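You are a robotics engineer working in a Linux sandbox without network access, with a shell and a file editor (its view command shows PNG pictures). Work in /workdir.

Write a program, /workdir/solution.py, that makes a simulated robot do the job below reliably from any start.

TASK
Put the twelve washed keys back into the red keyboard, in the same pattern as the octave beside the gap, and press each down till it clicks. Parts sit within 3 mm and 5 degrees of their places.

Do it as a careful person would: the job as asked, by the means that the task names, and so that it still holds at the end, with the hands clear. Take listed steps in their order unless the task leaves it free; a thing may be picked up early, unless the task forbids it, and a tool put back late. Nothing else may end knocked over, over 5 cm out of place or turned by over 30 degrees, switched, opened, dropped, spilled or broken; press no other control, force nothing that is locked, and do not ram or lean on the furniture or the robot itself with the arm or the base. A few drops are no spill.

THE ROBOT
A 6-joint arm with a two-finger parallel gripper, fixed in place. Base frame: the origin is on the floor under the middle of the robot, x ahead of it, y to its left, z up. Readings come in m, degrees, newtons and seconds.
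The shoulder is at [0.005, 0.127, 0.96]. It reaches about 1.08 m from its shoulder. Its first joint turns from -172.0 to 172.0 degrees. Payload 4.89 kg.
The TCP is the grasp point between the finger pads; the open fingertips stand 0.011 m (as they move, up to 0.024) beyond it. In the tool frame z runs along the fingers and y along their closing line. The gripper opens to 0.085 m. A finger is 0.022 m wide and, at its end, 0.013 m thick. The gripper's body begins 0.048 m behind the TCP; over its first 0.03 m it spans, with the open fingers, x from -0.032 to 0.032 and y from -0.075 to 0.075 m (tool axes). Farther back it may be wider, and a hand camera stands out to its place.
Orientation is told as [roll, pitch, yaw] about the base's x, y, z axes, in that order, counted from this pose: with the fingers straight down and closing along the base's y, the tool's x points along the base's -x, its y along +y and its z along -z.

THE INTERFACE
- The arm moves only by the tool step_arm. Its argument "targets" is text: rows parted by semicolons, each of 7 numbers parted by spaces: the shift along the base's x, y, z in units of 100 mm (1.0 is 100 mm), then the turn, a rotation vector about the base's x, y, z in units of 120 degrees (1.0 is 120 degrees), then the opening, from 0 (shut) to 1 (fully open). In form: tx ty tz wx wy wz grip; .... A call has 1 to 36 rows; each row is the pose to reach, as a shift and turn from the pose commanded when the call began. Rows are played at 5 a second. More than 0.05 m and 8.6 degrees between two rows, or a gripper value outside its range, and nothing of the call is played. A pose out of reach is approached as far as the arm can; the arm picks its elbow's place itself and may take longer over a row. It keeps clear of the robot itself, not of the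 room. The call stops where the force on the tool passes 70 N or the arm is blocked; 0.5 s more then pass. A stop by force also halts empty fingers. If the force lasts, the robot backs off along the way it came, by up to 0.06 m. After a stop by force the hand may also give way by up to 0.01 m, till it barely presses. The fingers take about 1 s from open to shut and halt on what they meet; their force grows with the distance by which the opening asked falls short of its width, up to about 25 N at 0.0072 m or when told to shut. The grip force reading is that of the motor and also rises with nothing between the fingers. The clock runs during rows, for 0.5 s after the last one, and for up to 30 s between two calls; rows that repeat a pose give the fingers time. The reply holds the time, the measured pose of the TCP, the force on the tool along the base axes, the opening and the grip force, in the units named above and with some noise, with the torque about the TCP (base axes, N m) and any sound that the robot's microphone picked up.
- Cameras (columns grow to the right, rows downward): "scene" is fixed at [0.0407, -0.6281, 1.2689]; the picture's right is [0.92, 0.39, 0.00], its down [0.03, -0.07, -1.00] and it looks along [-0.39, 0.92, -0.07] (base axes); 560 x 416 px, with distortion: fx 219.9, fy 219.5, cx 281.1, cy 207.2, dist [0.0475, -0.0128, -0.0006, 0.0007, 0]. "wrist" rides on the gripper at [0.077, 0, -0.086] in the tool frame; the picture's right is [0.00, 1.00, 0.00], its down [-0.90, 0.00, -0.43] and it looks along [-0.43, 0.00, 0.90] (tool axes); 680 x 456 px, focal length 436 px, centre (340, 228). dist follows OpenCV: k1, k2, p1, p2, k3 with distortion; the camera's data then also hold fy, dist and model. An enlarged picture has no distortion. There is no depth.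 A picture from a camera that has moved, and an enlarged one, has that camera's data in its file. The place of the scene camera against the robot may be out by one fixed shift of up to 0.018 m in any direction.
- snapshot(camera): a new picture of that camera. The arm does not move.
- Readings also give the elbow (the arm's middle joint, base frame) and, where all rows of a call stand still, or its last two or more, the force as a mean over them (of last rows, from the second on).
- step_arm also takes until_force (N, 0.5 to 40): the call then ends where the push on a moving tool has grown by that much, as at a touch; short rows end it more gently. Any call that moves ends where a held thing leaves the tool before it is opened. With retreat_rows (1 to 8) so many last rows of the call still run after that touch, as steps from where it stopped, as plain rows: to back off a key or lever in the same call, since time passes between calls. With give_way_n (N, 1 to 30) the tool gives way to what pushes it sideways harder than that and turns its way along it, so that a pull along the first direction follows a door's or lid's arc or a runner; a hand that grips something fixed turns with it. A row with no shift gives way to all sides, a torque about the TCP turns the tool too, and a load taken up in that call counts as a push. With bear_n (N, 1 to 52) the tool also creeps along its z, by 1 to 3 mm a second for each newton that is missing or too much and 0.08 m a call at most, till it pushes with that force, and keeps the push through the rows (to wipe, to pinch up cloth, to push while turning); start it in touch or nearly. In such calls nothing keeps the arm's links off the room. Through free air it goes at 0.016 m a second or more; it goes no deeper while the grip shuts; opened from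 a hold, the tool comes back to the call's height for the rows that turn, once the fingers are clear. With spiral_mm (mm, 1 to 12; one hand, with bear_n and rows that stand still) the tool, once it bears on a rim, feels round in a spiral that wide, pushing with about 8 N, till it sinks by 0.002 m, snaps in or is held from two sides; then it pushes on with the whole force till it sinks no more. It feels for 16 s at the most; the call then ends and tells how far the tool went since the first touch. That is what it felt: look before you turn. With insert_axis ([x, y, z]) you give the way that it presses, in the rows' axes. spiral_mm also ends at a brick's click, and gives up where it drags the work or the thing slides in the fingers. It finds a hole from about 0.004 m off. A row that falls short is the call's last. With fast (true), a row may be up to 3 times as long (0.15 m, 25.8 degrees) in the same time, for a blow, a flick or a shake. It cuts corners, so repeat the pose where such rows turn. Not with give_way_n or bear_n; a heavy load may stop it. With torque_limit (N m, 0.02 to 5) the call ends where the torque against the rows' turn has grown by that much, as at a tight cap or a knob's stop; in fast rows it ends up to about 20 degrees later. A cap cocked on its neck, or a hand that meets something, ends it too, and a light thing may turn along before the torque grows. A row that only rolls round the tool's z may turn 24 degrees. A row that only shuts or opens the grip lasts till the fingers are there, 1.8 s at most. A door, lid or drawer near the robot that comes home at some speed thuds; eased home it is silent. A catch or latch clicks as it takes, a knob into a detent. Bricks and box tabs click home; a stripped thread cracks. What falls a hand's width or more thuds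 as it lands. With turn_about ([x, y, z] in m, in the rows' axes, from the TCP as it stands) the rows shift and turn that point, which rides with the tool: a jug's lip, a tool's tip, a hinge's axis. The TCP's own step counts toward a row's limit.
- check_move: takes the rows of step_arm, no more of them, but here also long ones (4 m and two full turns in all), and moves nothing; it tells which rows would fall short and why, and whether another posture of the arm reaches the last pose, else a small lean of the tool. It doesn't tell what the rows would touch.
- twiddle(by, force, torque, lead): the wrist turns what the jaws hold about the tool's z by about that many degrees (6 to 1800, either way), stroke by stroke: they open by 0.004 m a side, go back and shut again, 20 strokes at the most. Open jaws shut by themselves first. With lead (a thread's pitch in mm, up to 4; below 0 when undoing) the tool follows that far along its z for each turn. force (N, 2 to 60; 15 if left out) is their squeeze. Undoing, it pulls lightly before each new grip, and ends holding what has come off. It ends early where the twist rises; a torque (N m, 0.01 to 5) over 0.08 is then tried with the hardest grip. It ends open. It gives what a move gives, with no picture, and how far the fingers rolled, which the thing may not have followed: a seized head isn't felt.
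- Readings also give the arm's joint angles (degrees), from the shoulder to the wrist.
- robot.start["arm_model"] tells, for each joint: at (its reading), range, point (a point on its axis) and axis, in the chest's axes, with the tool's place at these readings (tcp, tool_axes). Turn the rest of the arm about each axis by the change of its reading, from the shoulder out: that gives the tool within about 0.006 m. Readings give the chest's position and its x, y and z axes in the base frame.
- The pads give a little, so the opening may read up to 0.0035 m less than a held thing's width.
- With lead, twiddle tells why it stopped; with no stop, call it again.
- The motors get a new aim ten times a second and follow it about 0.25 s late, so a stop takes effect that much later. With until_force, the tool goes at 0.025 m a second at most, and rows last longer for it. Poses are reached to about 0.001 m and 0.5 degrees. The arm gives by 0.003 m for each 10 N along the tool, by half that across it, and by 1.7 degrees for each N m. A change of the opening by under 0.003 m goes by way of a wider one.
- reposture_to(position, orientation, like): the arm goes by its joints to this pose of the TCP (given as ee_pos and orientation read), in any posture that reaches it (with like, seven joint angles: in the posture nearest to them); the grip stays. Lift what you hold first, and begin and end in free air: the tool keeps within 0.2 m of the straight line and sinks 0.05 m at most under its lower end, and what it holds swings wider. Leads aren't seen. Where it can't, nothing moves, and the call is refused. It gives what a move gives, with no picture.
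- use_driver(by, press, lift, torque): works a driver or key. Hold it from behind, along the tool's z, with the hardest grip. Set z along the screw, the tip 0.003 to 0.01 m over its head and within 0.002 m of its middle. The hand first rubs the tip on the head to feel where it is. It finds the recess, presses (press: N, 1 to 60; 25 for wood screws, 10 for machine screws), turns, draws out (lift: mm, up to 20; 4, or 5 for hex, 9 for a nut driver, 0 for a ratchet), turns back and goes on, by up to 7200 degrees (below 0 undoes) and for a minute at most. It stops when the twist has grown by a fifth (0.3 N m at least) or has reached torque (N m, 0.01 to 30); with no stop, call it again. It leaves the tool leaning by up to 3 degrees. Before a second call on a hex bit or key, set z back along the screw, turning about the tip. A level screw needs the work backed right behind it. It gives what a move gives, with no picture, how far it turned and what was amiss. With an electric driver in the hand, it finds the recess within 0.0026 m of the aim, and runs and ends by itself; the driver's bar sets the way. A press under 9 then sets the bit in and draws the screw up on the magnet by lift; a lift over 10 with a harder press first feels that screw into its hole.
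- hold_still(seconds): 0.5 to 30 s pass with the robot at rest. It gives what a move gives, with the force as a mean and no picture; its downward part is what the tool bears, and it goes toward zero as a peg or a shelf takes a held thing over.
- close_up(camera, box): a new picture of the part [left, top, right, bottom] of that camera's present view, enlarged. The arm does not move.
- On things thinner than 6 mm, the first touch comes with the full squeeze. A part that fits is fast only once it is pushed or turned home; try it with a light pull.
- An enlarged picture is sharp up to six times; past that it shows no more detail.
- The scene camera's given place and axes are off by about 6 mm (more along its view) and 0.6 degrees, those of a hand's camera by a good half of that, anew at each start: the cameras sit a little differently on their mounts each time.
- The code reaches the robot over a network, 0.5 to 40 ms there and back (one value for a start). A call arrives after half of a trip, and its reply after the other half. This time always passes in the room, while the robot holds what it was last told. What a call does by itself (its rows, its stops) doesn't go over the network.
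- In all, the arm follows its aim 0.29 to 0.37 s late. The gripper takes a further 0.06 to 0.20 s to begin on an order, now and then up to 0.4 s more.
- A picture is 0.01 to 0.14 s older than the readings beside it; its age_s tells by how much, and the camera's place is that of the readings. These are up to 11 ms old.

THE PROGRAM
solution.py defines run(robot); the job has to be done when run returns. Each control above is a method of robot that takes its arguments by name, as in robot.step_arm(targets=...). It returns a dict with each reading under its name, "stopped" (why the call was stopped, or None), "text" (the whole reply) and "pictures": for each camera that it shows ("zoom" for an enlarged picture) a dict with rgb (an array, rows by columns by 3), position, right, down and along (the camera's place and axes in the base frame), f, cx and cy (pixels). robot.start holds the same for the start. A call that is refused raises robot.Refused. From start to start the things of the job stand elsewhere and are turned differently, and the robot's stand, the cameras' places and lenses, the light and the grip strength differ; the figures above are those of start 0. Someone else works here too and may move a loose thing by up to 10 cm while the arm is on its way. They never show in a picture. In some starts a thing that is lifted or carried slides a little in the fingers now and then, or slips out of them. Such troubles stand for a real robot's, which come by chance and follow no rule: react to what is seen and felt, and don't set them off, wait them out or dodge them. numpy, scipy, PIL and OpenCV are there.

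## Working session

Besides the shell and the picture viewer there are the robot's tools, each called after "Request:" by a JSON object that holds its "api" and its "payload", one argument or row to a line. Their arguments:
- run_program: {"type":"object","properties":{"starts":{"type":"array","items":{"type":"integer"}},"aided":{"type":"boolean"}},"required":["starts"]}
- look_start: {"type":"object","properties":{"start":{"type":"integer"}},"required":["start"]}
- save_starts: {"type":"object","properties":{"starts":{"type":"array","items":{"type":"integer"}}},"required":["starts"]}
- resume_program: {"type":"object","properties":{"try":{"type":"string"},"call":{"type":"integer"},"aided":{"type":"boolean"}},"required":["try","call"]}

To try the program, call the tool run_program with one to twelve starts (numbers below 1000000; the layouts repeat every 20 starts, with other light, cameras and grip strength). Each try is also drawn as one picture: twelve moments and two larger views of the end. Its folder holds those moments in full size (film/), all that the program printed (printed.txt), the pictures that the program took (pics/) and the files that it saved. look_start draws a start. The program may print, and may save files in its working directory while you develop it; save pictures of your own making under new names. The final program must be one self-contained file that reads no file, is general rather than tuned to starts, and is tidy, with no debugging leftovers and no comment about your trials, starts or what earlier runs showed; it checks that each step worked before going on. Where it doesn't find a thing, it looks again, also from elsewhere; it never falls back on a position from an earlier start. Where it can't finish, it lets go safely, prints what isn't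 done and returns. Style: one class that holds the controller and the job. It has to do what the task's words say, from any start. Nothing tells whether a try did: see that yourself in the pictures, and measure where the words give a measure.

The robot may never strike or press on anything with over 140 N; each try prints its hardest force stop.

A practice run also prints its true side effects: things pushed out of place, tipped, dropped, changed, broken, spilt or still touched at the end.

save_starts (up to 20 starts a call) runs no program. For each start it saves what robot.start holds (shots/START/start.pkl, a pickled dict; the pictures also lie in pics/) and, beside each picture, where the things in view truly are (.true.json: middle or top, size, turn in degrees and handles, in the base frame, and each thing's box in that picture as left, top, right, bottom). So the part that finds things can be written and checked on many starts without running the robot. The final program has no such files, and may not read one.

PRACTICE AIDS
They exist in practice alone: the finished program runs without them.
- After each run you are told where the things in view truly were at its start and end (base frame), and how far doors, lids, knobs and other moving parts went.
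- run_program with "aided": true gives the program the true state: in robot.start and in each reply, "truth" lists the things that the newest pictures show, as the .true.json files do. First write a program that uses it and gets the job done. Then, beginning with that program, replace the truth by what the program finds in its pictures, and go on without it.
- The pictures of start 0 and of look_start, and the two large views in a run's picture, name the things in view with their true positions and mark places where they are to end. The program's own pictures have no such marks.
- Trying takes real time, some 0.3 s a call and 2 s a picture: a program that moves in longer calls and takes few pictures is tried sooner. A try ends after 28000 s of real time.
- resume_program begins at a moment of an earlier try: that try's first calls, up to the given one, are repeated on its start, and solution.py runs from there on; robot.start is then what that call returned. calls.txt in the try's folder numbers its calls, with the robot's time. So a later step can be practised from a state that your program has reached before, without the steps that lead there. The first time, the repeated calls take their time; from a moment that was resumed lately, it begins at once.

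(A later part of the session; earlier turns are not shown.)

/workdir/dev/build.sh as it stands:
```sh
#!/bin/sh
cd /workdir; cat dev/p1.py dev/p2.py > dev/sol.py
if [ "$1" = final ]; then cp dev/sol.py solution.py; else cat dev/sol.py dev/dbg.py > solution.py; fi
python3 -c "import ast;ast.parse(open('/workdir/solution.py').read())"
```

Request:
{"api": "run_program", "payload": {
  "starts": [1,2,3,5,6,7]
}}

```text
start 1: the program ran to its end; ended at 859 s after 587 calls; force stops 0; side effects: none; picture: runs/035_start1/film.png
truly, at the start (base frame, m): practice keyboard middle [0.064, 0.804, 0.75], turned -40.0 degrees; red dot key middle [0.291, 0.542, 0.734], turned -45.0 degrees; orange dot key middle [0.446, 0.387, 0.734], turned -45.0 degrees; yellow dot key middle [0.353, 0.48, 0.734], turned -45.0 degrees; green dot key middle [0.415, 0.418, 0.734], turned -45.0 degrees; blue dot key middle [0.26, 0.573, 0.734], turned -45.0 degrees; purple dot key middle [0.384, 0.449, 0.734], turned -45.0 degrees; pink dot key middle [0.322, 0.511, 0.734], turned -45.0 degrees; black key middle [0.359, 0.641, 0.739], turned -45.0 degrees; black key middle [0.397, 0.602, 0.739], turned -45.0 degrees; black key middle [0.436, 0.564, 0.739], turned -45.0 degrees; black key middle [0.475, 0.525, 0.739], turned -45.0 degrees; black key middle [0.514, 0.486, 0.739], turned -45.0 degrees; bulbous rectifier valve middle [0.656, 0.147, 0.802], turned -15.0 degrees; tall power valve middle [0.577, 0.068, 0.796], turned -70.0 degrees; short preamp valve middle [0.617, 0.107, 0.785], turned -65.0 degrees
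truly, at the end (base frame, m): practice keyboard middle [0.064, 0.804, 0.75], turned -40.0 degrees; red dot key middle [0.063, 0.769, 0.746], turned -40.0 degrees; orange dot key middle [0.081, 0.754, 0.746], turned -40.0 degrees; yellow dot key middle [0.099, 0.739, 0.746], turned -40.0 degrees; green dot key middle [0.117, 0.724, 0.746], turned -40.0 degrees; blue dot key middle [0.135, 0.709, 0.746], turned -40.0 degrees; purple dot key middle [0.153, 0.694, 0.746], turned -40.0 degrees; pink dot key middle [0.171, 0.679, 0.746], turned -40.0 degrees; black key middle [0.086, 0.782, 0.752], turned -40.0 degrees; black key middle [0.107, 0.764, 0.751], turned -40.0 degrees; black key middle [0.139, 0.738, 0.752], turned -40.0 degrees; black key middle [0.181, 0.703, 0.752], turned -40.0 degrees; black key middle [0.16, 0.721, 0.752], turned -40.0 degrees; keyboard leaflet middle [0.277, 0.964, 0.853], turned -47.0 degrees
drop D 0.66
Setback: the key slipped out of the fingers.
Setback: the fingers did not close on the key.
drop G# 0.25
Setback: the key slipped out of the fingers.
All twelve keys are home.

start 2: the program ran to its end; ended at 741 s after 514 calls; force stops 0; side effects: none; picture: runs/035_start2/film.png
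truly, at the start (base frame, m): practice keyboard middle [-0.006, 0.85, 0.75], turned -49.0 degrees; red dot key middle [0.185, 0.578, 0.734], turned -45.0 degrees; orange dot key middle [0.34, 0.422, 0.734], turned -45.0 degrees; yellow dot key middle [0.247, 0.515, 0.734], turned -45.0 degrees; green dot key middle [0.309, 0.453, 0.734], turned -45.0 degrees; blue dot key middle [0.153, 0.609, 0.734], turned -45.0 degrees; purple dot key middle [0.278, 0.484, 0.734], turned -45.0 degrees; pink dot key middle [0.216, 0.547, 0.734], turned -45.0 degrees; black key middle [0.252, 0.677, 0.739], turned -45.0 degrees; black key middle [0.291, 0.638, 0.739], turned -45.0 degrees; black key middle [0.33, 0.599, 0.739], turned -45.0 degrees; black key middle [0.369, 0.56, 0.739], turned -45.0 degrees; black key middle [0.408, 0.521, 0.739], turned -45.0 degrees; bulbous rectifier valve middle [0.55, 0.182, 0.802], turned -15.0 degrees; tall power valve middle [0.59, 0.222, 0.796], turned -35.0 degrees; short preamp valve middle [0.511, 0.143, 0.785], turned -65.0 degrees
truly, at the end (base frame, m): practice keyboard middle [-0.006, 0.85, 0.75], turned -49.0 degrees; red dot key middle [-0.013, 0.816, 0.746], turned -49.0 degrees; orange dot key middle [0.003, 0.799, 0.746], turned -49.0 degrees; yellow dot key middle [0.019, 0.781, 0.746], turned -49.0 degrees; green dot key middle [0.034, 0.763, 0.746], turned -48.0 degrees; blue dot key middle [0.05, 0.746, 0.746], turned -49.0 degrees; purple dot key middle [0.065, 0.728, 0.746], turned -49.0 degrees; pink dot key middle [0.081, 0.711, 0.746], turned -49.0 degrees; black key middle [0.012, 0.826, 0.751], turned -48.0 degrees; black key middle [0.031, 0.804, 0.752], turned -49.0 degrees; black key middle [0.058,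 0.774, 0.752], turned -49.0 degrees; black key middle [0.076, 0.754, 0.752], turned -49.0 degrees; black key middle [0.094, 0.733, 0.752], turned -48.0 degrees; keyboard leaflet middle [0.2, 0.982, 0.853], turned -45.0 degrees
drop C 0.95
Setback: the key slipped out of the fingers.
Setback: the fingers did not close on the key.
drop A# 0.07
Setback: the key slipped out of the fingers.
All twelve keys are home.

start 3: the program ran to its end; ended at 792 s after 545 calls; force stops 0; side effects: none; picture: runs/035_start3/film.png
truly, at the start (base frame, m): practice keyboard middle [0.053, 0.761, 0.75], turned -44.0 degrees; red dot key middle [0.255, 0.507, 0.734], turned -45.0 degrees; orange dot key middle [0.411, 0.351, 0.734], turned -45.0 degrees; yellow dot key middle [0.317, 0.445, 0.734], turned -45.0 degrees; green dot key middle [0.38, 0.383, 0.734], turned -45.0 degrees; blue dot key middle [0.224, 0.538, 0.734], turned -45.0 degrees; purple dot key middle [0.349, 0.414, 0.734], turned -45.0 degrees; pink dot key middle [0.286, 0.476, 0.734], turned -45.0 degrees; black key middle [0.323, 0.606, 0.739], turned -45.0 degrees; black key middle [0.362, 0.567, 0.739], turned -45.0 degrees; black key middle [0.401, 0.528, 0.739], turned -45.0 degrees; black key middle [0.44, 0.489, 0.739], turned -45.0 degrees; black key middle [0.479, 0.45, 0.739], turned -45.0 degrees; drying tray middle [0.35, 0.477, 0.726], turned -45.0 degrees; keyboard leaflet middle [0.224, 0.933, 0.853], turned -42.0 degrees
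truly, at the end (base frame, m): practice keyboard middle [0.053, 0.761, 0.75], turned -44.0 degrees; red dot key middle [0.05, 0.726, 0.746], turned -44.0 degrees; orange dot key middle [0.067, 0.71, 0.746], turned -44.0 degrees; yellow dot key middle [0.084, 0.694, 0.746], turned -44.0 degrees; green dot key middle [0.101, 0.678, 0.746], turned -44.0 degrees; blue dot key middle [0.118, 0.661, 0.746], turned -44.0 degrees; purple dot key middle [0.135, 0.645, 0.746], turned -44.0 degrees; pink dot key middle [0.152, 0.629, 0.746], turned -44.0 degrees; black key middle [0.073, 0.738, 0.752], turned -44.0 degrees; black key middle [0.124, 0.69, 0.752], turned -43.0 degrees; black key middle [0.143, 0.672, 0.752], turned -44.0 degrees; black key middle [0.163, 0.653, 0.751], turned -44.0 degrees; black key middle [0.094, 0.719, 0.752], turned -44.0 degrees; keyboard leaflet middle [0.224, 0.933, 0.853], turned -42.0 degrees
drop C 0.86
Setback: the key slipped out of the fingers.
drop D# 0.07
Setback: the key slipped out of the fingers.
All twelve keys are home.

start 5: the program ran to its end; ended at 769 s after 516 calls; force stops 0; side effects: none; picture: runs/035_start5/film.png
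truly, at the start (base frame, m): practice keyboard middle [0.065, 0.843, 0.75], turned -43.0 degrees; red dot key middle [0.255, 0.578, 0.734], turned -45.0 degrees; orange dot key middle [0.411, 0.422, 0.734], turned -45.0 degrees; yellow dot key middle [0.317, 0.515, 0.734], turned -45.0 degrees; green dot key middle [0.38, 0.453, 0.734], turned -45.0 degrees; blue dot key middle [0.224, 0.609, 0.734], turned -45.0 degrees; purple dot key middle [0.349, 0.484, 0.734], turned -45.0 degrees; pink dot key middle [0.286, 0.547, 0.734], turned -45.0 degrees; black key middle [0.323, 0.677, 0.739], turned -45.0 degrees; black key middle [0.362, 0.638, 0.739], turned -45.0 degrees; black key middle [0.401, 0.599, 0.739], turned -45.0 degrees; black key middle [0.44, 0.56, 0.739], turned -45.0 degrees; black key middle [0.479, 0.521, 0.739], turned -45.0 degrees
truly, at the end (base frame, m): practice keyboard middle [0.065, 0.843, 0.75], turned -43.0 degrees; red dot key middle [0.062, 0.808, 0.746], turned -43.0 degrees; orange dot key middle [0.079, 0.792, 0.746], turned -43.0 degrees; yellow dot key middle [0.097, 0.776, 0.746], turned -43.0 degrees; green dot key middle [0.114, 0.76, 0.746], turned -43.0 degrees; blue dot key middle [0.131, 0.744, 0.746], turned -43.0 degrees; purple dot key middle [0.148, 0.728, 0.746], turned -43.0 degrees; pink dot key middle [0.165, 0.712, 0.746], turned -43.0 degrees; black key middle [0.086, 0.82, 0.752], turned -43.0 degrees; black key middle [0.106, 0.801, 0.751], turned -43.0 degrees; black key middle [0.137, 0.773, 0.752], turned -43.0 degrees; black key middle [0.156, 0.754, 0.752], turned -43.0 degrees; black key middle [0.176, 0.736, 0.752], turned -43.0 degrees; keyboard leaflet middle [0.235, 1.012, 0.853], turned -47.0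 degrees
drop B 0.53
Setback: the key slipped out of the fingers.
drop D# 0.76
Setback: the key slipped out of the fingers.
All twelve keys are home.

start 6: the program ran to its end; ended at 889 s after 589 calls; force stops 0; side effects: none; picture: runs/035_start6/film.png
truly, at the start (base frame, m): practice keyboard middle [0.625, 0.693, 0.75], turned -86.0 degrees; red dot key middle [0.589, 0.278, 0.734], turned -90.0 degrees; orange dot key middle [0.589, 0.058, 0.734], turned -90.0 degrees; yellow dot key middle [0.589, 0.19, 0.734], turned -90.0 degrees; green dot key middle [0.589, 0.102, 0.734], turned -90.0 degrees; blue dot key middle [0.589, 0.322, 0.734], turned -90.0 degrees; purple dot key middle [0.589, 0.146, 0.734], turned -90.0 degrees; pink dot key middle [0.589, 0.234, 0.734], turned -90.0 degrees; black key middle [0.707, 0.3, 0.739], turned -90.0 degrees; black key middle [0.707, 0.245, 0.739], turned -90.0 degrees; black key middle [0.707, 0.19, 0.739], turned -90.0 degrees; black key middle [0.707, 0.135, 0.739], turned -90.0 degrees; black key middle [0.707, 0.08, 0.739], turned -90.0 degrees; bulbous rectifier valve middle [0.568, -0.26, 0.802], turned -60.0 degrees; tall power valve middle [0.624, -0.26, 0.796], turned -80.0 degrees; valve guard middle [0.49, -0.165, 0.747], turned 0.0 degrees
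truly, at the end (base frame, m): practice keyboard middle [0.625, 0.693, 0.75], turned -86.0 degrees; red dot key middle [0.6, 0.67, 0.746], turned -86.0 degrees; orange dot key middle [0.601, 0.647, 0.746], turned -86.0 degrees; yellow dot key middle [0.603, 0.623, 0.746], turned -86.0 degrees; green dot key middle [0.605, 0.6, 0.746], turned -86.0 degrees; blue dot key middle [0.607, 0.576, 0.746], turned -86.0 degrees; purple dot key middle [0.609, 0.553, 0.746], turned -86.0 degrees; pink dot key middle [0.61, 0.529, 0.746], turned -86.0 degrees; black key middle [0.627, 0.634, 0.752], turned -86.0 degrees; black key middle [0.63, 0.594, 0.752], turned -86.0 degrees; black key middle [0.632, 0.567, 0.752], turned -85.0 degrees; black key middle [0.635, 0.54, 0.751], turned -85.0 degrees; black key middle [0.625, 0.663, 0.752], turned -86.0 degrees; keyboard leaflet middle [0.878, 0.474, 0.853], turned -89.0 degrees
drop A 0.91
Setback: the key slipped out of the fingers.
drop C# 0.04
Setback: the key slipped out of the fingers.
All twelve keys are home.

start 7: the program ran to its end; ended at 940 s after 604 calls; force stops 0; side effects: none; picture: runs/035_start7/film.png
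truly, at the start (base frame, m): practice keyboard middle [0.029, 0.831, 0.75], turned -45.0 degrees; red dot key middle [0.22, 0.542, 0.734], turned -45.0 degrees; orange dot key middle [0.375, 0.387, 0.734], turned -45.0 degrees; yellow dot key middle [0.282, 0.48, 0.734], turned -45.0 degrees; green dot key middle [0.344, 0.418, 0.734], turned -45.0 degrees; blue dot key middle [0.189, 0.573, 0.734], turned -45.0 degrees; purple dot key middle [0.313, 0.449, 0.734], turned -45.0 degrees; pink dot key middle [0.251, 0.511, 0.734], turned -45.0 degrees; black key middle [0.288, 0.641, 0.739], turned -45.0 degrees; black key middle [0.327, 0.602, 0.739], turned -45.0 degrees; black key middle [0.366, 0.564, 0.739], turned -45.0 degrees; black key middle [0.404, 0.525, 0.739], turned -45.0 degrees; black key middle [0.443, 0.486, 0.739], turned -45.0 degrees; drying tray middle [0.315, 0.513, 0.726], turned -45.0 degrees; keyboard leaflet middle [0.223, 0.947, 0.853], turned -44.0 degrees
truly, at the end (base frame, m): practice keyboard middle [0.029, 0.831, 0.75], turned -45.0 degrees; red dot key middle [0.025, 0.797, 0.746], turned -45.0 degrees; orange dot key middle [0.041, 0.78, 0.746], turned -45.0 degrees; yellow dot key middle [0.058, 0.764, 0.746], turned -45.0 degrees; green dot key middle [0.075, 0.747, 0.746], turned -45.0 degrees; blue dot key middle [0.092, 0.731, 0.746], turned -45.0 degrees; purple dot key middle [0.108, 0.714, 0.746], turned -45.0 degrees; pink dot key middle [0.125, 0.698, 0.746], turned -45.0 degrees; black key middle [0.049, 0.808, 0.751], turned -45.0 degrees; black key middle [0.069, 0.788, 0.752], turned -45.0 degrees; black key middle [0.098, 0.759, 0.752], turned -45.0 degrees; black key middle [0.117, 0.74, 0.752], turned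 -45.0 degrees; black key middle [0.136, 0.721, 0.751], turned -45.0 degrees; keyboard leaflet middle [0.223, 0.947, 0.853], turned -44.0 degrees
drop C 0.04
Setback: the key slipped out of the fingers.
drop D# 0.11
Setback: the key slipped out of the fingers.
All twelve keys are home.
```

```bash
cd /workdir; dev/build.sh
```

```text
(no output)
```

```bash
cd /workdir/dev; cat build.sh; wc -l p1.py p2.py; cat p1.py
```

```text
#!/bin/sh
cd /workdir; cat dev/p1.py dev/p2.py > dev/sol.py
if [ "$1" = final ]; then cp dev/sol.py solution.py; else cat dev/sol.py dev/dbg.py > solution.py; fi
python3 -c "import ast;ast.parse(open('/workdir/solution.py').read())"
  629 p1.py
  736 p2.py
 1365 total
"""Puts the twelve washed keys back into the red practice keyboard.

Lengths are in mm, angles in degrees, poses are 4 x 4 matrices. The keyboard and each key have the
axes x (towards the high notes), y (towards the rear) and z (up). A white key's origin is the middle
of its dot, a black key's the middle of its top, the keyboard's that of the gap's C when it is home.
"""
from itertools import permutations, product
from types import SimpleNamespace

import cv2
import numpy as np
from scipy.ndimage import gaussian_filter1d
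from scipy.optimize import least_squares
from scipy.spatial.transform import Rotation

# The keyboard and its keys.
NOTES = "CDEFGAB"
DOT_HUES = (0, 27, 55, 125, 215, 275, 335)
PITCH, DOT_RADIUS = 23.5, 8.55
HEAD_HALF, FRONT, SHOULDER, REAR, WHITE_HEIGHT = 11.1, -17.5, 30.0, 116.8, 20.0
TAILS = dict(C=(-11.1, 2.15), D=(-6.6, 6.6), E=(-2.15, 11.1), F=(-11.1, 0.9),
             G=(-7.55, 4.45), A=(-4.45, 7.55), B=(-0.9, 11.1))
BLACK_SLOTS = {"C#": 9.4, "D#": 37.6, "F#": 78.9, "G#": 105.75, "A#": 132.6}
SLOTS = (*NOTES, *BLACK_SLOTS)
BLACK_ROW, BLACK_RISE, BLACK_HEIGHT = 74.75, 10.3, 30.3
FIXED_DOTS = (-7, -6, -5, -4, -3, -2, -1, 7)
POST_HEIGHT, DESK_LEVEL = 10.0, -36.0
CASE_BLOCKS = (((-236, -23, DESK_LEVEL), (195, 177, -20)),  # bed
               ((-12, 0, -20), (153, 11, -10)), ((5, 40, -20), (137, 50, -10)), ((-12, 102, -20), (153, 112, -10)),  # posts
               ((-236, -23, -20), (-12, 119, 1)), ((153, -23, -20), (195, 119, 0)),  # keys and cheeks beside the gap
               ((-236, 119, -20), (195, 177, 10.5)), ((0, 137, 10), (185, 160, 24)))  # deck and knobs

# The tray: half its length and width, and the heights of its floor and rim over the desk.
TRAY_HALF, TRAY_FLOOR, TRAY_RIM = np.array([164.5, 124.3]), 4.0, 12.0

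# The hand.
TOOL_DOWN = np.diag([-1.0, 1.0, -1.0])
FULL_OPENING, TIP, FINGER_HALF, FINGER_THICKNESS = 85.0, 24.2, 11.0, 13.0

# The way of working.
DESK_GUESS, LOOKOUT_HEIGHT, TRAVEL_CLEARANCE = 740.0, 1060.0, 33.0
CALIBRATION_VIEWS = ((-80, 220, 50, 0, 0), (-60, 240, 0, 0, 25), (0, 280, 0, 30, 0), (0, 280, 0, -5, 0),
                     (-60, 240, 0, 0, -25), (-80, 220, -50, 0, 0))  # x, distance, swing, lean, roll
ROUND_VIEWS = ((0, 0), (5, 28), (25, 0), (5, -28))  # lean, roll
STEP_LIMIT, SETBACK_LIMIT = 60, 10
TRAY_PLACES = ((410, 90), (-450, 90))
FAR, REACH_MARGIN, WRIST_LIMIT, TRAY_NUDGE, OVERHANG = 880.0, 14.0, 168.0, 40.0, 55.0
FAR_GRIPS = ((0, 0), (15, 0.08), (30, 0.08), (40, 0.08), (45, 0.18), (45, 0.34))  # lean, key lengths rearward
X, Y, Z = np.eye(3)

# The ways to slide the keyboard, each with the places where the fingers start for it and for the way back.
SLIDES = ((Y, (20, 88, -8), (-20, 215, -18)),
          (-X, (12, 77, -13), (-270, 77, -18)),
          (X, (129, 77, -13), (230, 77, -18)))


def pose(position=(0, 0, 0), axes=np.eye(3)):
    result = np.eye(4)
    result[:3, :3], result[:3, 3] = axes, position
    return result


def turn(order, *angles):
    return Rotation.from_euler(order, angles if len(angles) > 1 else angles[0], degrees=True).as_matrix()


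def nudge(step):
    """The pose that shifts by step[:3] and turns by the rotation vector step[3:]."""
    return pose(step[:3], Rotation.from_rotvec(step[3:], degrees=True).as_matrix())


def offset(start, end):
    """The step, in the axes of start, that nudges start into end."""
    between = np.linalg.inv(start) @ end
    return np.r_[between[:3, 3], Rotation.from_matrix(between[:3, :3]).as_rotvec(degrees=True)]


def apply(transform, points):
    return np.asarray(points, float) @ transform[:3, :3].T + transform[:3, 3]


def heading(vector):
    return np.degrees(np.arctan2(vector[1], vector[0]))


def wrap(angle):
    return (angle + 180) % 360 - 180


def raised(where, height):
    return pose((0, 0, height)) @ where


def box(xs, ys, zs):
    return np.array(list(product(xs, ys, zs)), float)


def filled(corners, counts):
    """A grid of points through the box round these corners."""
    return box(*map(np.linspace, np.min(corners, 0), np.max(corners, 0), counts))


def clearance(points, blocks):
    """How far each point is from the nearest block (pose, low corner, high corner); below 0 inside one."""
    gaps = np.full(len(points), np.inf)
    for where, low, high in blocks:
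        local = (points - where[:3, 3]) @ where[:3, :3]
        gaps = np.minimum(gaps, np.maximum(low - local, local - high).max(1))
    return gaps


def nearby(blocks, points, margin):
    return [block for block in blocks if clearance(points, [block]).min() < margin]


def project(view, points):
    local = (np.asarray(points, float) - view.pose[:3, 3]) @ view.pose[:3, :3]
    return local[..., :2] / np.maximum(local[..., 2:], 1.0) * view.f + view.centre


def on_level(view, pixels, z):
    """Where the rays through these pixels meet the level plane at height z."""
    flat = (np.asarray(pixels, float) - view.centre) / view.f
    rays = np.concatenate([flat, np.ones_like(flat[..., :1])], -1) @ view.pose[:3, :3].T
    return view.pose[:3, 3] + rays * (z - view.pose[2, 3]) / np.minimum(rays[..., 2:], -0.02)


def sample(image, pixels):
    grid = np.asarray(pixels, np.float32)
    rows = grid.reshape(-1, grid.shape[-2], 2)
    values = cv2.remap(image, rows, None, cv2.INTER_LINEAR, borderMode=cv2.BORDER_REPLICATE)
    return values.reshape(grid.shape[:-1] + image.shape[2:])


def unhidden(view, pixels):
    """Which of these pixels lie in the picture and beside the fingers."""
    height, width = view.free.shape
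    x, y = np.moveaxis(np.round(pixels).astype(int), -1, 0)
    inside = (x > 1) & (x < width - 2) & (y > 1) & (y < height - 2)
    return inside & (view.free[np.clip(y, 0, height - 1), np.clip(x, 0, width - 1)] > 0)


def finger_parts(opening):
    """The corners of boxes round the fingers and their links, in the tool's axes."""
    tip, inner = TIP - 13.3 * ((opening - 10) / 75) ** 2, opening / 2
    parts = []
    for side in (-1, 1):
        parts.append(box((-11.5, 11.5), (side * (inner - 0.3), side * (inner + 14.5)), (tip + 0.5, tip - 45)))
        parts.append(box((-15, 19), (side * (inner + 1), side * (inner + 36)), (tip - 36, tip - 70)))
    return parts


def hand_points(opening):
    """Points through the fingers, their links and the camera, in the tool's axes."""
    return np.vstack([filled(part, (6, 5, 5)) for part in finger_parts(opening)] +
                     [filled(((55, -45, -115), (100, 45, -75)), (3, 5, 3))])


def lowest_tip(axes):
    """From the TCP to the lowest point of the shut fingertips, or to their middle if they are level."""
    return axes @ (*np.clip(-20 * axes[2, :2], -1, 1) * (FINGER_HALF, FINGER_THICKNESS), TIP)


def tipped(tool, axis, angle):
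    """The tool leant about this axis, with the fingers' lowest point where their middle was."""
    axes = nudge(np.r_[0, 0, 0, angle * axis])[:3, :3] @ tool[:3, :3]
    return pose(apply(tool, TIP * Z) - lowest_tip(axes), axes)


def make_view(picture, tool, mount, opening):
    rgb = picture["rgb"].astype(np.float32)
    view = SimpleNamespace(rgb=rgb, low=rgb.min(2), high=rgb.max(2), f=picture["f"], tool=tool, pose=tool @ mount,
                           centre=np.array([picture["cx"], picture["cy"]]) - 0.5,
                           free=np.ones(rgb.shape[:2], np.uint8))
    for part in finger_parts(opening):
        cv2.fillConvexPoly(view.free, cv2.convexHull(np.round(project(view, apply(tool, part))).astype(np.int32)), 0)
    return view


def loft(rings, blocks, white):
    """A key's model from its outlines, top first: its faces, and points along each face's rim.

    The blocks fill it, the narrowest last. Its grip is where the fingertips go, its foot the end it can stand on.
    """
    rings = np.array(rings, float)
    levels, count = rings.shape[:2]
    corners = rings.reshape(-1, 3)
    faces = [list(range(count)), list(range(levels * count - 1, (levels - 1) * count - 1, -1))]
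    for upper in range(0, (levels - 1) * count, count):
        for i in range(count):
            j = (i + 1) % count
            faces.append([upper + i, upper + count + i, upper + count + j, upper + j])
    normals = np.array([np.cross(corners[f], np.roll(corners[f], -1, 0)).sum(0) for f in faces])
    normals /= np.linalg.norm(normals, axis=1, keepdims=True)
    owner = {edge: n for n, face in enumerate(faces) for edge in zip(face, face[1:] + face[:1])}
    rim = []
    for (a, b), n in owner.items():
        length = np.linalg.norm(corners[b] - corners[a])
        along = (corners[b] - corners[a]) / length
        crease = not white and n == 2 and normals[owner[b, a]][1] < -0.9
        spacing = 3.0 if length > 30 else 1.5 if white else 0.7
        for s in np.linspace(1.5, length - 1.5, int(length / spacing)):
            rim.append([*(corners[a] + s * along), *along, *normals[n], *normals[owner[b, a]], crease])
    if white:
        for t in np.radians(np.arange(0, 360, 15)):
            c, s = np.cos(t), np.sin(t)
            rim.append([DOT_RADIUS * c, DOT_RADIUS * s, 0, s, -c, 0, 0, 0, 1, 0, 0, -1, True])
    rim = np.array(rim)
    width, _, height = blocks[-1, 1] - blocks[-1, 0]
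    middle = np.array([blocks[-1, :, 0].mean(), (blocks[0, 0, 1] + blocks[-1, 1, 1]) / 2, -height / 2])
    return SimpleNamespace(white=white, corners=corners, faces=faces, normals=normals, blocks=blocks, middle=middle,
                           width=width, height=height, length=np.ptp(corners[:, 1]), points=rim[:, :3],
                           along=rim[:, 3:6], normal=rim[:, 6:9], neighbour=rim[:, 9:12], crease=rim[:, 12] > 0)


def white_model(note):
    left, right = TAILS[note]
    outline = [(-HEAD_HALF, FRONT), (HEAD_HALF, FRONT)]
    outline += [(HEAD_HALF, SHOULDER), (right, SHOULDER)] if right < HEAD_HALF else []
    outline += [(right, REAR), (left, REAR)]
    outline += [(left, SHOULDER), (-HEAD_HALF, SHOULDER)] if left > -HEAD_HALF else []
    blocks = [((-HEAD_HALF, FRONT, -WHITE_HEIGHT), (HEAD_HALF, SHOULDER, 0)),
              ((left, SHOULDER, -WHITE_HEIGHT), (right, REAR, 0))]
    model = loft([[(x, y, z) for x, y in outline] for z in (0, -WHITE_HEIGHT)], np.array(blocks), True)
    model.note, model.foot, model.grip = note, -Y, np.array([(left + right) / 2, 45.0, -10.5])
    return model


def black_model():
    levels = ((5.15, -36.3, 0), (5.85, -42.35, -8.6), (6.15, -42.35, -BLACK_HEIGHT))
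    rings = np.array([[(-x, y, z), (x, y, z), (x, 42.35, z), (-x, 42.35, z)] for x, y, z in levels])
    model = loft(rings, np.array([(rings.min((0, 1)), rings.max((0, 1)))]), False)
    model.note, model.foot, model.grip = None, Y, np.array([0, 0, -12.0])
    return model


WHITE = {note: white_model(note) for note in NOTES}
BLACK = black_model()


def model_of(slot):
    return WHITE.get(slot, BLACK)


def seat(slot):
    """The pose, in the keyboard's axes, of the key that is home in this slot."""
    if slot in BLACK_SLOTS:
        return pose((BLACK_SLOTS[slot], BLACK_ROW, BLACK_RISE))
    return pose((PITCH * NOTES.index(slot), 0, 0))


class Key:
    """A key's model at a pose, and how well the pictures bear that out."""

    def __init__(self, model, where, score=0.0):
        self.model, self.pose, self.score = model, where, score
        self.middle = apply(where, model.middle)
        self.corners = apply(where, model.corners)
        self.blocks = [(where, low, high) for low, high in model.blocks]
        self.spine = apply(where, model.middle + np.outer(np.linspace(-0.45, 0.45, 15), Y) * model.length)
        self.down = min((X, -X, Y, -Y, Z, -Z), key=lambda axis: where[2, :3] @ axis)
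        self.roll = 0 if self.down[1] else wrap(4 * heading(where[2, [2, 0]])) / 4  # the turn that lays it flat

    def overlaps(self, blocks):
        return np.mean(clearance(self.spine, blocks) < -2) > 0.25

    def shows_in(self, views, share):
        """Whether at least two views hold this share of the key's length."""
        return sum(unhidden(view, project(view, self.spine)).mean() > share for view in views) >= 2

    def spread(self, width):
        """How wide a part of this width is from above, as the key lies."""
        return width + self.model.height * abs(np.sin(np.radians(self.roll))) * np.cos(np.radians(self.roll))

    def varied(self, shift=0.0, roll=0.0, yaw=0.0):
        """The pose shifted along the key and turned about its middle."""
        return self.pose @ pose(self.model.middle + shift * Y, turn("yz", roll, yaw)) @ pose(-self.model.middle)


def fingers_at(point, pointing=-Z, closing=-X):
    """The tool's pose, in a key's axes, with the fingertips at this point; by default the camera is at its front."""
    return pose(point - TIP * pointing, np.c_[np.cross(closing, pointing), closing, pointing])


def grips(model, down, then):
    """Ways to take a key whose axis down points down so that it can be set down with its axis then pointing down.

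    Each is the tool's pose in the key's axes, the width between the fingers and a merit. A leaning hand has its
    camera on top while the key lies.
    """
    pointing = (down + then) / np.linalg.norm(down + then)
    lying = next((axis for axis in (down, then) if not axis[1]), None)
    closing = Z if lying is not None and lying[0] else X
    ends = model.blocks[0, 0, 1], model.blocks[-1, 1, 1]
    best_y = np.clip(model.grip[1] - 25 * (down + then)[1], ends[0] + 15, ends[1] - 15)
    sides = [side for side in (-closing, closing) if lying is None or np.cross(side, pointing) @ lying < 0.1]
    for shift, depth, side, (low, high) in product((0, -15, 15, -30, 30, -45, 45), (17, 10.5, 7, 4), sides, model.blocks):
        point = (low + high) / 2 * (X + Z) + (best_y + shift) * Y
        if lying is not None:
            point += lying * (depth - (high - low) @ abs(lying) / 2 - FINGER_HALF * abs(pointing[1]))
        if low[1] + FINGER_HALF < point[1] < high[1] - FINGER_HALF and (lying is None or depth < (high - low) @ abs(lying)):
            yield fingers_at(point, pointing, side), (high - low) @ closing, 0.3 * depth - 0.06 * abs(shift)


def find_dots(view, z):
    """The round, coloured stickers on white ground, taken to lie level at about height z."""
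    smooth = cv2.GaussianBlur(view.low, (0, 0), 0.6)
    holes = []
    for level in range(40, 250, 12):
        contours, tree = cv2.findContours((smooth > level).astype(np.uint8), cv2.RETR_CCOMP, cv2.CHAIN_APPROX_NONE)
        for contour, links in zip(contours, tree[0] if contours else ()):
            if links[3] >= 0 and 20 <= len(contour) <= 400:
                middle, (short, long), _ = cv2.fitEllipse(contour)
                if short > max(7, 0.35 * long) and abs(cv2.contourArea(contour) / (np.pi / 4 * short * long) - 1) < 0.06:
< truncated lines 323-378 >
...el shows them.

    A black key's faces mirror the light when they are seen at a grazing angle, so they count as outside it.
    """
    towards = apply(np.linalg.inv(where), view.pose[:3, 3]) - model.points
    towards /= np.linalg.norm(towards, axis=1, keepdims=True)
    own, beyond = (model.normal * towards).sum(1), (model.neighbour * towards).sum(1)
    seen = (own > 0) & (beyond <= 0) if model.white else (own > 0.16) & (beyond < 0.33)
    crease = model.crease | model.white & (model.normal @ where[2, :3] > 0.8)
    seen = (seen | crease & (own > 0.3)) & (abs((model.along * towards).sum(1)) < 0.92)
    points = model.points[seen]
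    pixels = project(view, apply(where, points))
    along = project(view, apply(where, points + model.along[seen])) - pixels
    outward = along[:, ::-1] * [-1, 1] / np.maximum(np.linalg.norm(along, axis=1, keepdims=True), 1e-6)
    mask = silhouette(view, model, where, 0 if model.white else 0.33)
    clear = sample(mask, (pixels + 2.5 * outward)[None])[0] == 0
    keep = (clear | crease[seen]) & unhidden(view, pixels + 2 * outward) & unhidden(view, pixels - 2 * outward)
    points, pixels, outward = points[keep], pixels[keep], outward[keep]
    if not keep.any():
        return points, pixels, outward, np.zeros(0)
    steps = np.arange(-span - 3, span + 3.1, 0.5)
    grey = sample(view.low if model.white else view.high, pixels[:, None] + steps[:, None] * outward[:, None])
    slope = gaussian_filter1d(grey, 1.4, axis=1, order=1) * (-2 if model.white else 2)
    peaks = (slope >= np.roll(slope, 1, 1)) & (slope >= np.roll(slope, -1, 1)) & (abs(steps) <= span)
    best = np.argmax(peaks * np.sqrt(np.maximum(slope, 0)) * np.exp(-(steps / span) ** 2), 1).clip(1, len(steps) - 2)
    before, at, after = (slope[np.arange(len(best)), best + k] for k in (-1, 0, 1))
    shift = steps[best] + np.clip(0.25 * (after - before) / np.maximum(2 * at - before - after, 1e-6), -0.25, 0.25)
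    strength = np.clip(at / (10 if model.white else 5), 0, 1) * peaks[np.arange(len(best)), best]
    return points, pixels + shift[:, None] * outward, outward, strength


def in_sight(view, points, blocks):
    """Which of these points have none of the blocks close in front of them."""
    towards = view.pose[:3, 3] - points
    probes = points + np.arange(4, 50, 6)[:, None, None] * towards / np.linalg.norm(towards, axis=1, keepdims=True)
    return (clearance(probes.reshape(-1, 3), blocks).reshape(probes.shape[:2]) > -0.5).all(0)


def fit_key(views, model, guess, doubt, spans=(6, 4, 3, 2, 2), blocks=()):
    """Moves a key's model onto its edges; doubt is the guess's uncertainty, as a step about the grip.

    The key's score is the share of the model's edges that the pictures bear out.
    """
    about, back = guess @ pose(model.grip), pose(-model.grip)
    step, share = np.zeros(6), 0.0
    for span in spans:
        now = about @ nudge(step) @ back
        edges = [(view, *find_edges(view, model, now, span)) for view in views]
        visible = np.concatenate([in_sight(edge[0], apply(now, edge[1]), blocks) for edge in edges])
        strength = np.concatenate([edge[4] for edge in edges]) * visible
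        if len(strength) < 20:
            return Key(model, guess)

        def misses(trial):
            where = about @ nudge(trial) @ back
            return np.concatenate([((project(view, apply(where, points)) - found) * outward).sum(1)
                                   for view, points, found, outward, _ in edges])

        miss = misses(step)
        slopes = np.stack([(misses(step + 0.01 * unit) - miss) / 0.01 for unit in np.eye(6)], 1)
        change, prior = np.zeros(6), np.diag(1 / np.square(doubt))
        for scale in (1.0, 0.5, 0.25, 0.25):
            weight = strength * 100 / len(miss) / (1 + ((miss + slopes @ change) / (scale * span)) ** 2) ** 2
            change = -np.linalg.solve(slopes.T * weight @ slopes + prior, slopes.T @ (weight * miss) + prior @ step)
        step = step + change
        share = np.sum((abs(miss + slopes @ change) < 0.9) & (strength > 0.4)) / np.sum(0.3 + 0.7 * visible)
    return Key(model, about @ nudge(step) @ back, share)


def sticker_vote(views, key):
    """From -1 to 1: whether a white key's sticker shows on its top, and none on its underside."""
    angles = np.radians(np.arange(0, 360, 20))
    ring = np.c_[np.cos(angles), np.sin(angles), 0 * angles]
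    votes = []
    for view in views:
        towards = apply(np.linalg.inv(key.pose), view.pose[:3, 3])
        top = towards[2] > 0
        pixels = project(view, apply(key.pose, np.array([ring * 6.8, ring * 10]) - (not top) * WHITE_HEIGHT * Z))
        if abs(towards[2]) > 0.3 * np.linalg.norm(towards) and unhidden(view, pixels).all():
            inner, outer = np.median(sample(view.rgb, pixels), 1)
            note = note_of(inner / np.maximum(outer, 1))
            votes.append((1 if note == key.model.note else -1) if top else -bool(note))
    return sum(votes) / max(len(votes), 2)


def darkness_vote(views, key):
    """From 0 down to -1: how far the place of a black key is from being dark and colourless all over."""
    tones = []
    for view in views:
        inside = cv2.erode(silhouette(view, key.model, key.pose, 0.33), np.ones((3, 3))) & view.free > 0
        if inside.sum() > 50:
            tones.append(np.percentile(2 * view.high[inside] - view.low[inside], 75))
    return np.clip((70 - np.median(tones)) / 25, -1, 0) if tones else 0


def best_fit(views, model, guesses, blocks, thorough=True):
    """The best fit outside the blocks from these guesses, from the best one's mirror images and from beside it."""
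    def best_of(starts):
        near = nearby(blocks, np.vstack([Key(model, start).spine for start in starts]), 35)
        keys = [fit_key(views, model, start, (4, 6, 6, 6, 15, 4), (10, 7, 5, 3, 2, 2), near) for start in starts]
        for key in keys:
            key.score += 0.12 * (sticker_vote if model.white else darkness_vote)(views, key)
            key.score *= key.shows_in(views, 0.6) and not key.overlaps(near)
        return max(keys, key=lambda key: key.score)

    best = best_of(guesses)
    for _ in range(3 if thorough or best.score > 0.45 else 0):
        starts = [best.varied(0, roll, yaw) for roll, yaw in ((180, 0), (0, 180), (180, 180))]
        if thorough and best.score < 0.75:
            starts += [best.varied(shift, roll) for shift, roll in product((-24, -12, 12, 24), (0, 180))]
            starts += [best.varied(0, roll) for roll in (-90, -45, 45, 90)] + [best.varied(yaw=yaw) for yaw in (-9, 9)]
        rival = best_of(starts)
        if rival.score < best.score + 0.005:
            break
        best = rival
    return best


def white_from_dot(view, dot):
    """First poses for the white key that bears this dot: about as far as its size tells, the way its tail shows best."""
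    left, right = TAILS[dot.note]
    inside = [(x, y, 0) for x in (left + 2, (left + right) / 2, right - 2) for y in np.arange(14, REAR, 5)]
    inside += [(x, y, 0) for x in (-9, 9) for y in (-15, -11, 12, 17, 22, 27)]
    outside = [(x, y, 0) for x in (left - 4, right + 4) for y in np.arange(SHOULDER + 5, REAR, 5)]
    outside += [(x, FRONT - 4, 0) for x in (-8, -4, 0, 4, 8)] + [((left + right) / 2, REAR + 4, 0)]
    trials = [pose(dot.point, axes) for axes in turn("z", np.arange(360)[:, None])]
    score = 0
    for points, sign, weight in ((inside, 1, 2), (outside, -1, 1)):
        pixels = project(view, np.array([apply(trial, points) for trial in trials]))
        light = np.minimum(sample(view.low, pixels) / dot.white, 1) - 0.7
        score = score + sign * weight * (light * unhidden(view, pixels)).mean(1)
    eye, axes = view.pose[:3, 3], trials[int(np.argmax(score))][:3, :3]
    return [pose(eye + (dot.point - eye) * DOT_RADIUS / dot.radius * scale, axes) for scale in (0.97, 1, 1.03)]


def dark_bars(view, z):
    """First poses, which may be the wrong way round, for black keys that stand with their tops at height z."""
    smooth = cv2.GaussianBlur(view.high, (0, 0), 0.8)
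    bars = []
    for level in (22, 28, 35, 43, 52, 63, 76, 92):
        mask = cv2.morphologyEx((smooth < level).astype(np.uint8) & view.free, cv2.MORPH_OPEN, np.ones((3, 3)))
        for contour in cv2.findContours(mask, cv2.RETR_LIST, cv2.CHAIN_APPROX_SIMPLE)[0]:
            if cv2.contourArea(contour) < 250:
                continue
            flat = on_level(view, contour[:, 0], z - BLACK_HEIGHT / 2)[:, :2].astype(np.float32)
            middle, (a, b), angle = cv2.minAreaRect(flat)
            short, long, angle = (a, b, angle) if a < b else (b, a, angle + 90)
            if 75 < long < 130 and 8 < short < 50 and cv2.contourArea(flat) > 0.65 * a * b:
                if all(np.linalg.norm(bar[:2, 3] - middle) > 3 for bar in bars):
                    bars.append(pose([*middle, z], turn("z", angle)))
    return bars


def unexplained_bars(views, model, known, centre, levels, count=5):
    """The poses of the upper faces of bars near the centre that have a key's colour in all views but are not known."""
    ticks = np.arange(-170, 171, 2)
    plan = np.dstack([*np.meshgrid(centre[0] + ticks, centre[1] + ticks), np.zeros((len(ticks),) * 2)])
    tones = []
    for view in views:
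        tone = np.log(np.maximum(2 * view.low - view.high, 20) if model.white else 1 / (2 * view.high - view.low + 20))
        for key in known:
            if key.model.white == model.white:
                tone[cv2.dilate(silhouette(view, key.model, key.pose), np.ones((3, 3))) > 0] = np.nan
        tones.append(tone)
    yaws, kernels = np.arange(0, 180, 4), []
    x, y = np.meshgrid(*[np.arange(-80, 81, 2)] * 2)
    for yaw in np.radians(yaws):
        across, along = abs(x * np.cos(yaw) + y * np.sin(yaw)), abs(y * np.cos(yaw) - x * np.sin(yaw)) - model.length / 2
        beside = across - (HEAD_HALF if model.white else BLACK_HEIGHT / 2)
        core = np.clip(6 - across, 0, 2) * np.clip(-along, 0, 2)
        ring = np.clip(4 - abs(np.maximum(beside, along) - 5), 0, 2) * np.where(beside < 0, 2, 1)
        kernels.append(np.float32(core / core.sum() - ring / ring.sum()))
    scores = []
    for z in levels:
        pixels = [project(view, plan + z * Z) for view in views]
        layers = np.array([np.where(unhidden(view, p), sample(tone, p), np.nan) for view, tone, p in zip(views, tones, pixels)])
        seen, least = np.isfinite(layers).sum(0) >= 2, np.fmin.reduce(layers)
        least = np.float32(np.where(seen, least, np.median(least[seen]) if seen.any() else 0))
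        scores.append([cv2.filter2D(least, -1, kernel) for kernel in kernels])
    scores, bars = np.array(scores), []
    for _ in range(count):
        level, yaw, row, column = np.unravel_index(np.argmax(scores), scores.shape)
        bars.append(pose(plan[row, column] + levels[level] * Z, turn("z", yaws[yaw])))
        near = (abs(apply(np.linalg.inv(bars[-1]), plan)[..., :2]) < (9, 45)).all(2)
        scores[max(level - 2, 0):level + 3, :, near] = -1
    return bars


def lying_poses(model, bar):
    """The poses, on each of its sides and both ways round, of a key whose upper face is this bar."""
    for roll, yaw in product(range(0, 360, 90), (0, 180)):
        depth = (model.width if roll % 180 else model.height) / 2
        yield bar @ pose((0, 0, -depth), turn("yz", roll, yaw)) @ pose(-model.middle)


def find_dot_row(view, indices):
    """The keyboard's pose from the row of dots that have these indices, or None."""
    dots = find_dots(view, DESK_GUESS)
    points = np.array([complex(*dot.point[:2]) for dot in dots])
    notes = np.array([NOTES.index(dot.note) for dot in dots])
    indices, best = np.array(indices), (4, None)
    for a, b in permutations(range(len(dots)), 2):
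        if notes[a] < notes[b]:
            step = (points[b] - points[a]) / (notes[b] - notes[a])
            if 0.6 < abs(step) / PITCH < 1.5:
                places = (points - points[a]) / step + notes[a] - 7
                index = np.round(places.real).astype(int)
                in_row = (abs(places - index) < 0.2) & (index % 7 == notes)
                known = in_row & np.isin(index, indices)
                if known.sum() - 2 * (in_row & ~known).sum() > best[0]:
                    best = known.sum() - 2 * (in_row & ~known).sum(), np.polyfit(index[known], points[known], 1)
    if best[1] is None:
        return None
    step, origin = best[1]
    eye = view.pose[:3, 3]
    return pose(eye + ([origin.real, origin.imag, DESK_GUESS] - eye) * PITCH / abs(step),
                turn("z", np.angle(step, deg=True)))


def red_patches(view):
    """The middles of the keyboard-sized red patches at about desk height, the largest first."""
    red, green, blue = np.moveaxis(cv2.GaussianBlur(view.rgb, (0, 0), 0.8), 2, 0)
    mask = ((green < 0.45 * red) & (blue > 0.55 * green) & (blue < 0.55 * red) & (red > 35)).astype(np.uint8)
    count, labels = cv2.connectedComponents(cv2.dilate(mask, np.ones((5, 5))))
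    patches = []
    for label in range(1, count):
        pixels = np.argwhere((labels == label) & (mask > 0))[:, ::-1]
        points = on_level(view, pixels, DESK_GUESS)
        middle = (np.percentile(points, 5, 0) + np.percentile(points, 95, 0)) / 2
        area = len(pixels) * (np.linalg.norm(middle - view.pose[:3, 3]) / view.f) ** 2
        if area > 1000 and 300 < np.hypot(*middle[:2]) < 1300:
            patches.append((area, middle))
    return [middle for _, middle in sorted(patches, key=lambda patch: -patch[0])]


def find_tray(view, desk):
    """The pose of the largest blue-green patch, with x along its length, and whether it is the whole tray."""
    red, green, blue = np.moveaxis(cv2.GaussianBlur(view.rgb, (0, 0), 0.8), 2, 0)
    where = None
    for ratio in (1.3, 1.18, 1.08):
        mask = ((blue > ratio * red + 4) & (green > 1.08 * red)).astype(np.uint8) & view.free
        contours = cv2.findContours(mask, cv2.RETR_EXTERNAL, cv2.CHAIN_APPROX_NONE)[0]
        contour = max(contours, key=cv2.contourArea, default=None)
        if contour is not None and cv2.contourArea(contour) > 2500:
            middle, size, angle = cv2.minAreaRect(np.float32(on_level(view, contour[:, 0], desk + TRAY_RIM - 2)[:, :2]))
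            where = pose((*middle, desk), turn("z", angle + 90 * (size[0] < size[1])))
            if (abs(np.sort(size)[::-1] - 2 * TRAY_HALF) < 7).all():
                return where, True
    return where, False


def camera_pose(picture):
    axes = Rotation.from_matrix(np.array([picture["right"], picture["down"], picture["along"]]).T).as_matrix()
    return pose(np.array(picture["position"]) * 1000, axes)


def scene_view(picture):
    lens = np.array([[picture["f"], 0, picture["cx"]], [0, picture.get("fy", picture["f"]), picture["cy"]], [0, 0, 1]])
    rgb = cv2.undistort(picture["rgb"], lens, np.array(picture.get("dist", np.zeros(5)), float))
    return SimpleNamespace(rgb=rgb.astype(np.float32), f=picture["f"], centre=lens[:2, 2], pose=camera_pose(picture))
```

```bash
cd /workdir/dev; sed -n 318,382p p1.py
```

```text
        if all(np.linalg.norm(dot.pixel - middle) > size / 2 for dot in dots):
            centre = on_level(view, middle, z)
            dot = measure_dot(view, centre, np.linalg.norm(on_level(view, contour, z) - centre, axis=1).mean())
            dots += [dot] if dot else []
    return dots


def note_of(tint):
    """The note whose sticker has this colour, which is given against white; None if it has no colour."""
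    hue, saturation, _ = cv2.cvtColor(np.float32(tint)[None, None], cv2.COLOR_RGB2HSV)[0, 0]
    return NOTES[int(np.argmin(abs(wrap(hue - np.array(DOT_HUES)))))] if saturation > 0.1 else None


def measure_dot(view, centre, radius):
    """Fits a circle to a sticker's rim and reads its colour against the white round it."""
    angles = np.linspace(0, 2 * np.pi, 48, endpoint=False)
    spokes = np.c_[np.cos(angles), np.sin(angles), np.zeros(48)]
    design = np.c_[spokes[:, :2], np.ones(48)]
    steps = np.linspace(0.8, 1.2, 21)
    for _ in range(3):
        colours = sample(view.rgb, project(view, centre + spokes[:, None] * steps[:, None] * radius))
        inner, outer = np.median(colours[:, 1], 0), np.median(colours[:, -2], 0)
        contrast = outer - inner
        if contrast @ contrast < 400:
            return None
        inked = np.clip((outer - colours) @ contrast / (contrast @ contrast), 0, 1)
        rim = (steps[0] + (inked[:, 1:] + inked[:, :-1]).sum(1) / 100) * radius
        weight = np.ones(48)
        for _ in range(4):
            circle = np.linalg.lstsq(design * weight[:, None], rim * weight, rcond=None)[0]
            miss = (rim - design @ circle) / radius
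            weight = 1 / np.hypot(1, miss / 0.015)
        centre, radius = centre + [circle[0], circle[1], 0], circle[2]
    note = note_of(inner / np.maximum(outer, 1))
    if note is None or np.median(abs(miss)) > 0.03 or outer.min() < 0.5 * outer.max():
        return None
    return SimpleNamespace(pixel=project(view, centre), point=centre, radius=radius, note=note, white=outer.min())


def silhouette(view, model, where, least_facing=0.0):
    """The mask of those faces of a key that face the camera by more than this cosine."""
    mask = np.zeros(view.free.shape, np.uint8)
    corners = np.round(project(view, apply(where, model.corners)) * 16).astype(np.int32)
    eye = apply(np.linalg.inv(where), view.pose[:3, 3])
    for face, normal in zip(model.faces, model.normals):
        towards = eye - model.corners[face].mean(0)
        if normal @ towards > least_facing * np.linalg.norm(towards):
            cv2.fillPoly(mask, [corners[face]], 1, shift=4)
    return mask


def find_edges(view, model, where, span):
    """Seeks the key's edges within span pixels of where the model shows them.

    A black key's faces mirror the light when they are seen at a grazing angle, so they count as outside it.
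    """
    towards = apply(np.linalg.inv(where), view.pose[:3, 3]) - model.points
    towards /= np.linalg.norm(towards, axis=1, keepdims=True)
    own, beyond = (model.normal * towards).sum(1), (model.neighbour * towards).sum(1)
    seen = (own > 0) & (beyond <= 0) if model.white else (own > 0.16) & (beyond < 0.33)
    crease = model.crease | model.white & (model.normal @ where[2, :3] > 0.8)
    seen = (seen | crease & (own > 0.3)) & (abs((model.along * towards).sum(1)) < 0.92)
    points = model.points[seen]
    pixels = project(view, apply(where, points))
    along = project(view, apply(where, points + model.along[seen])) - pixels
```

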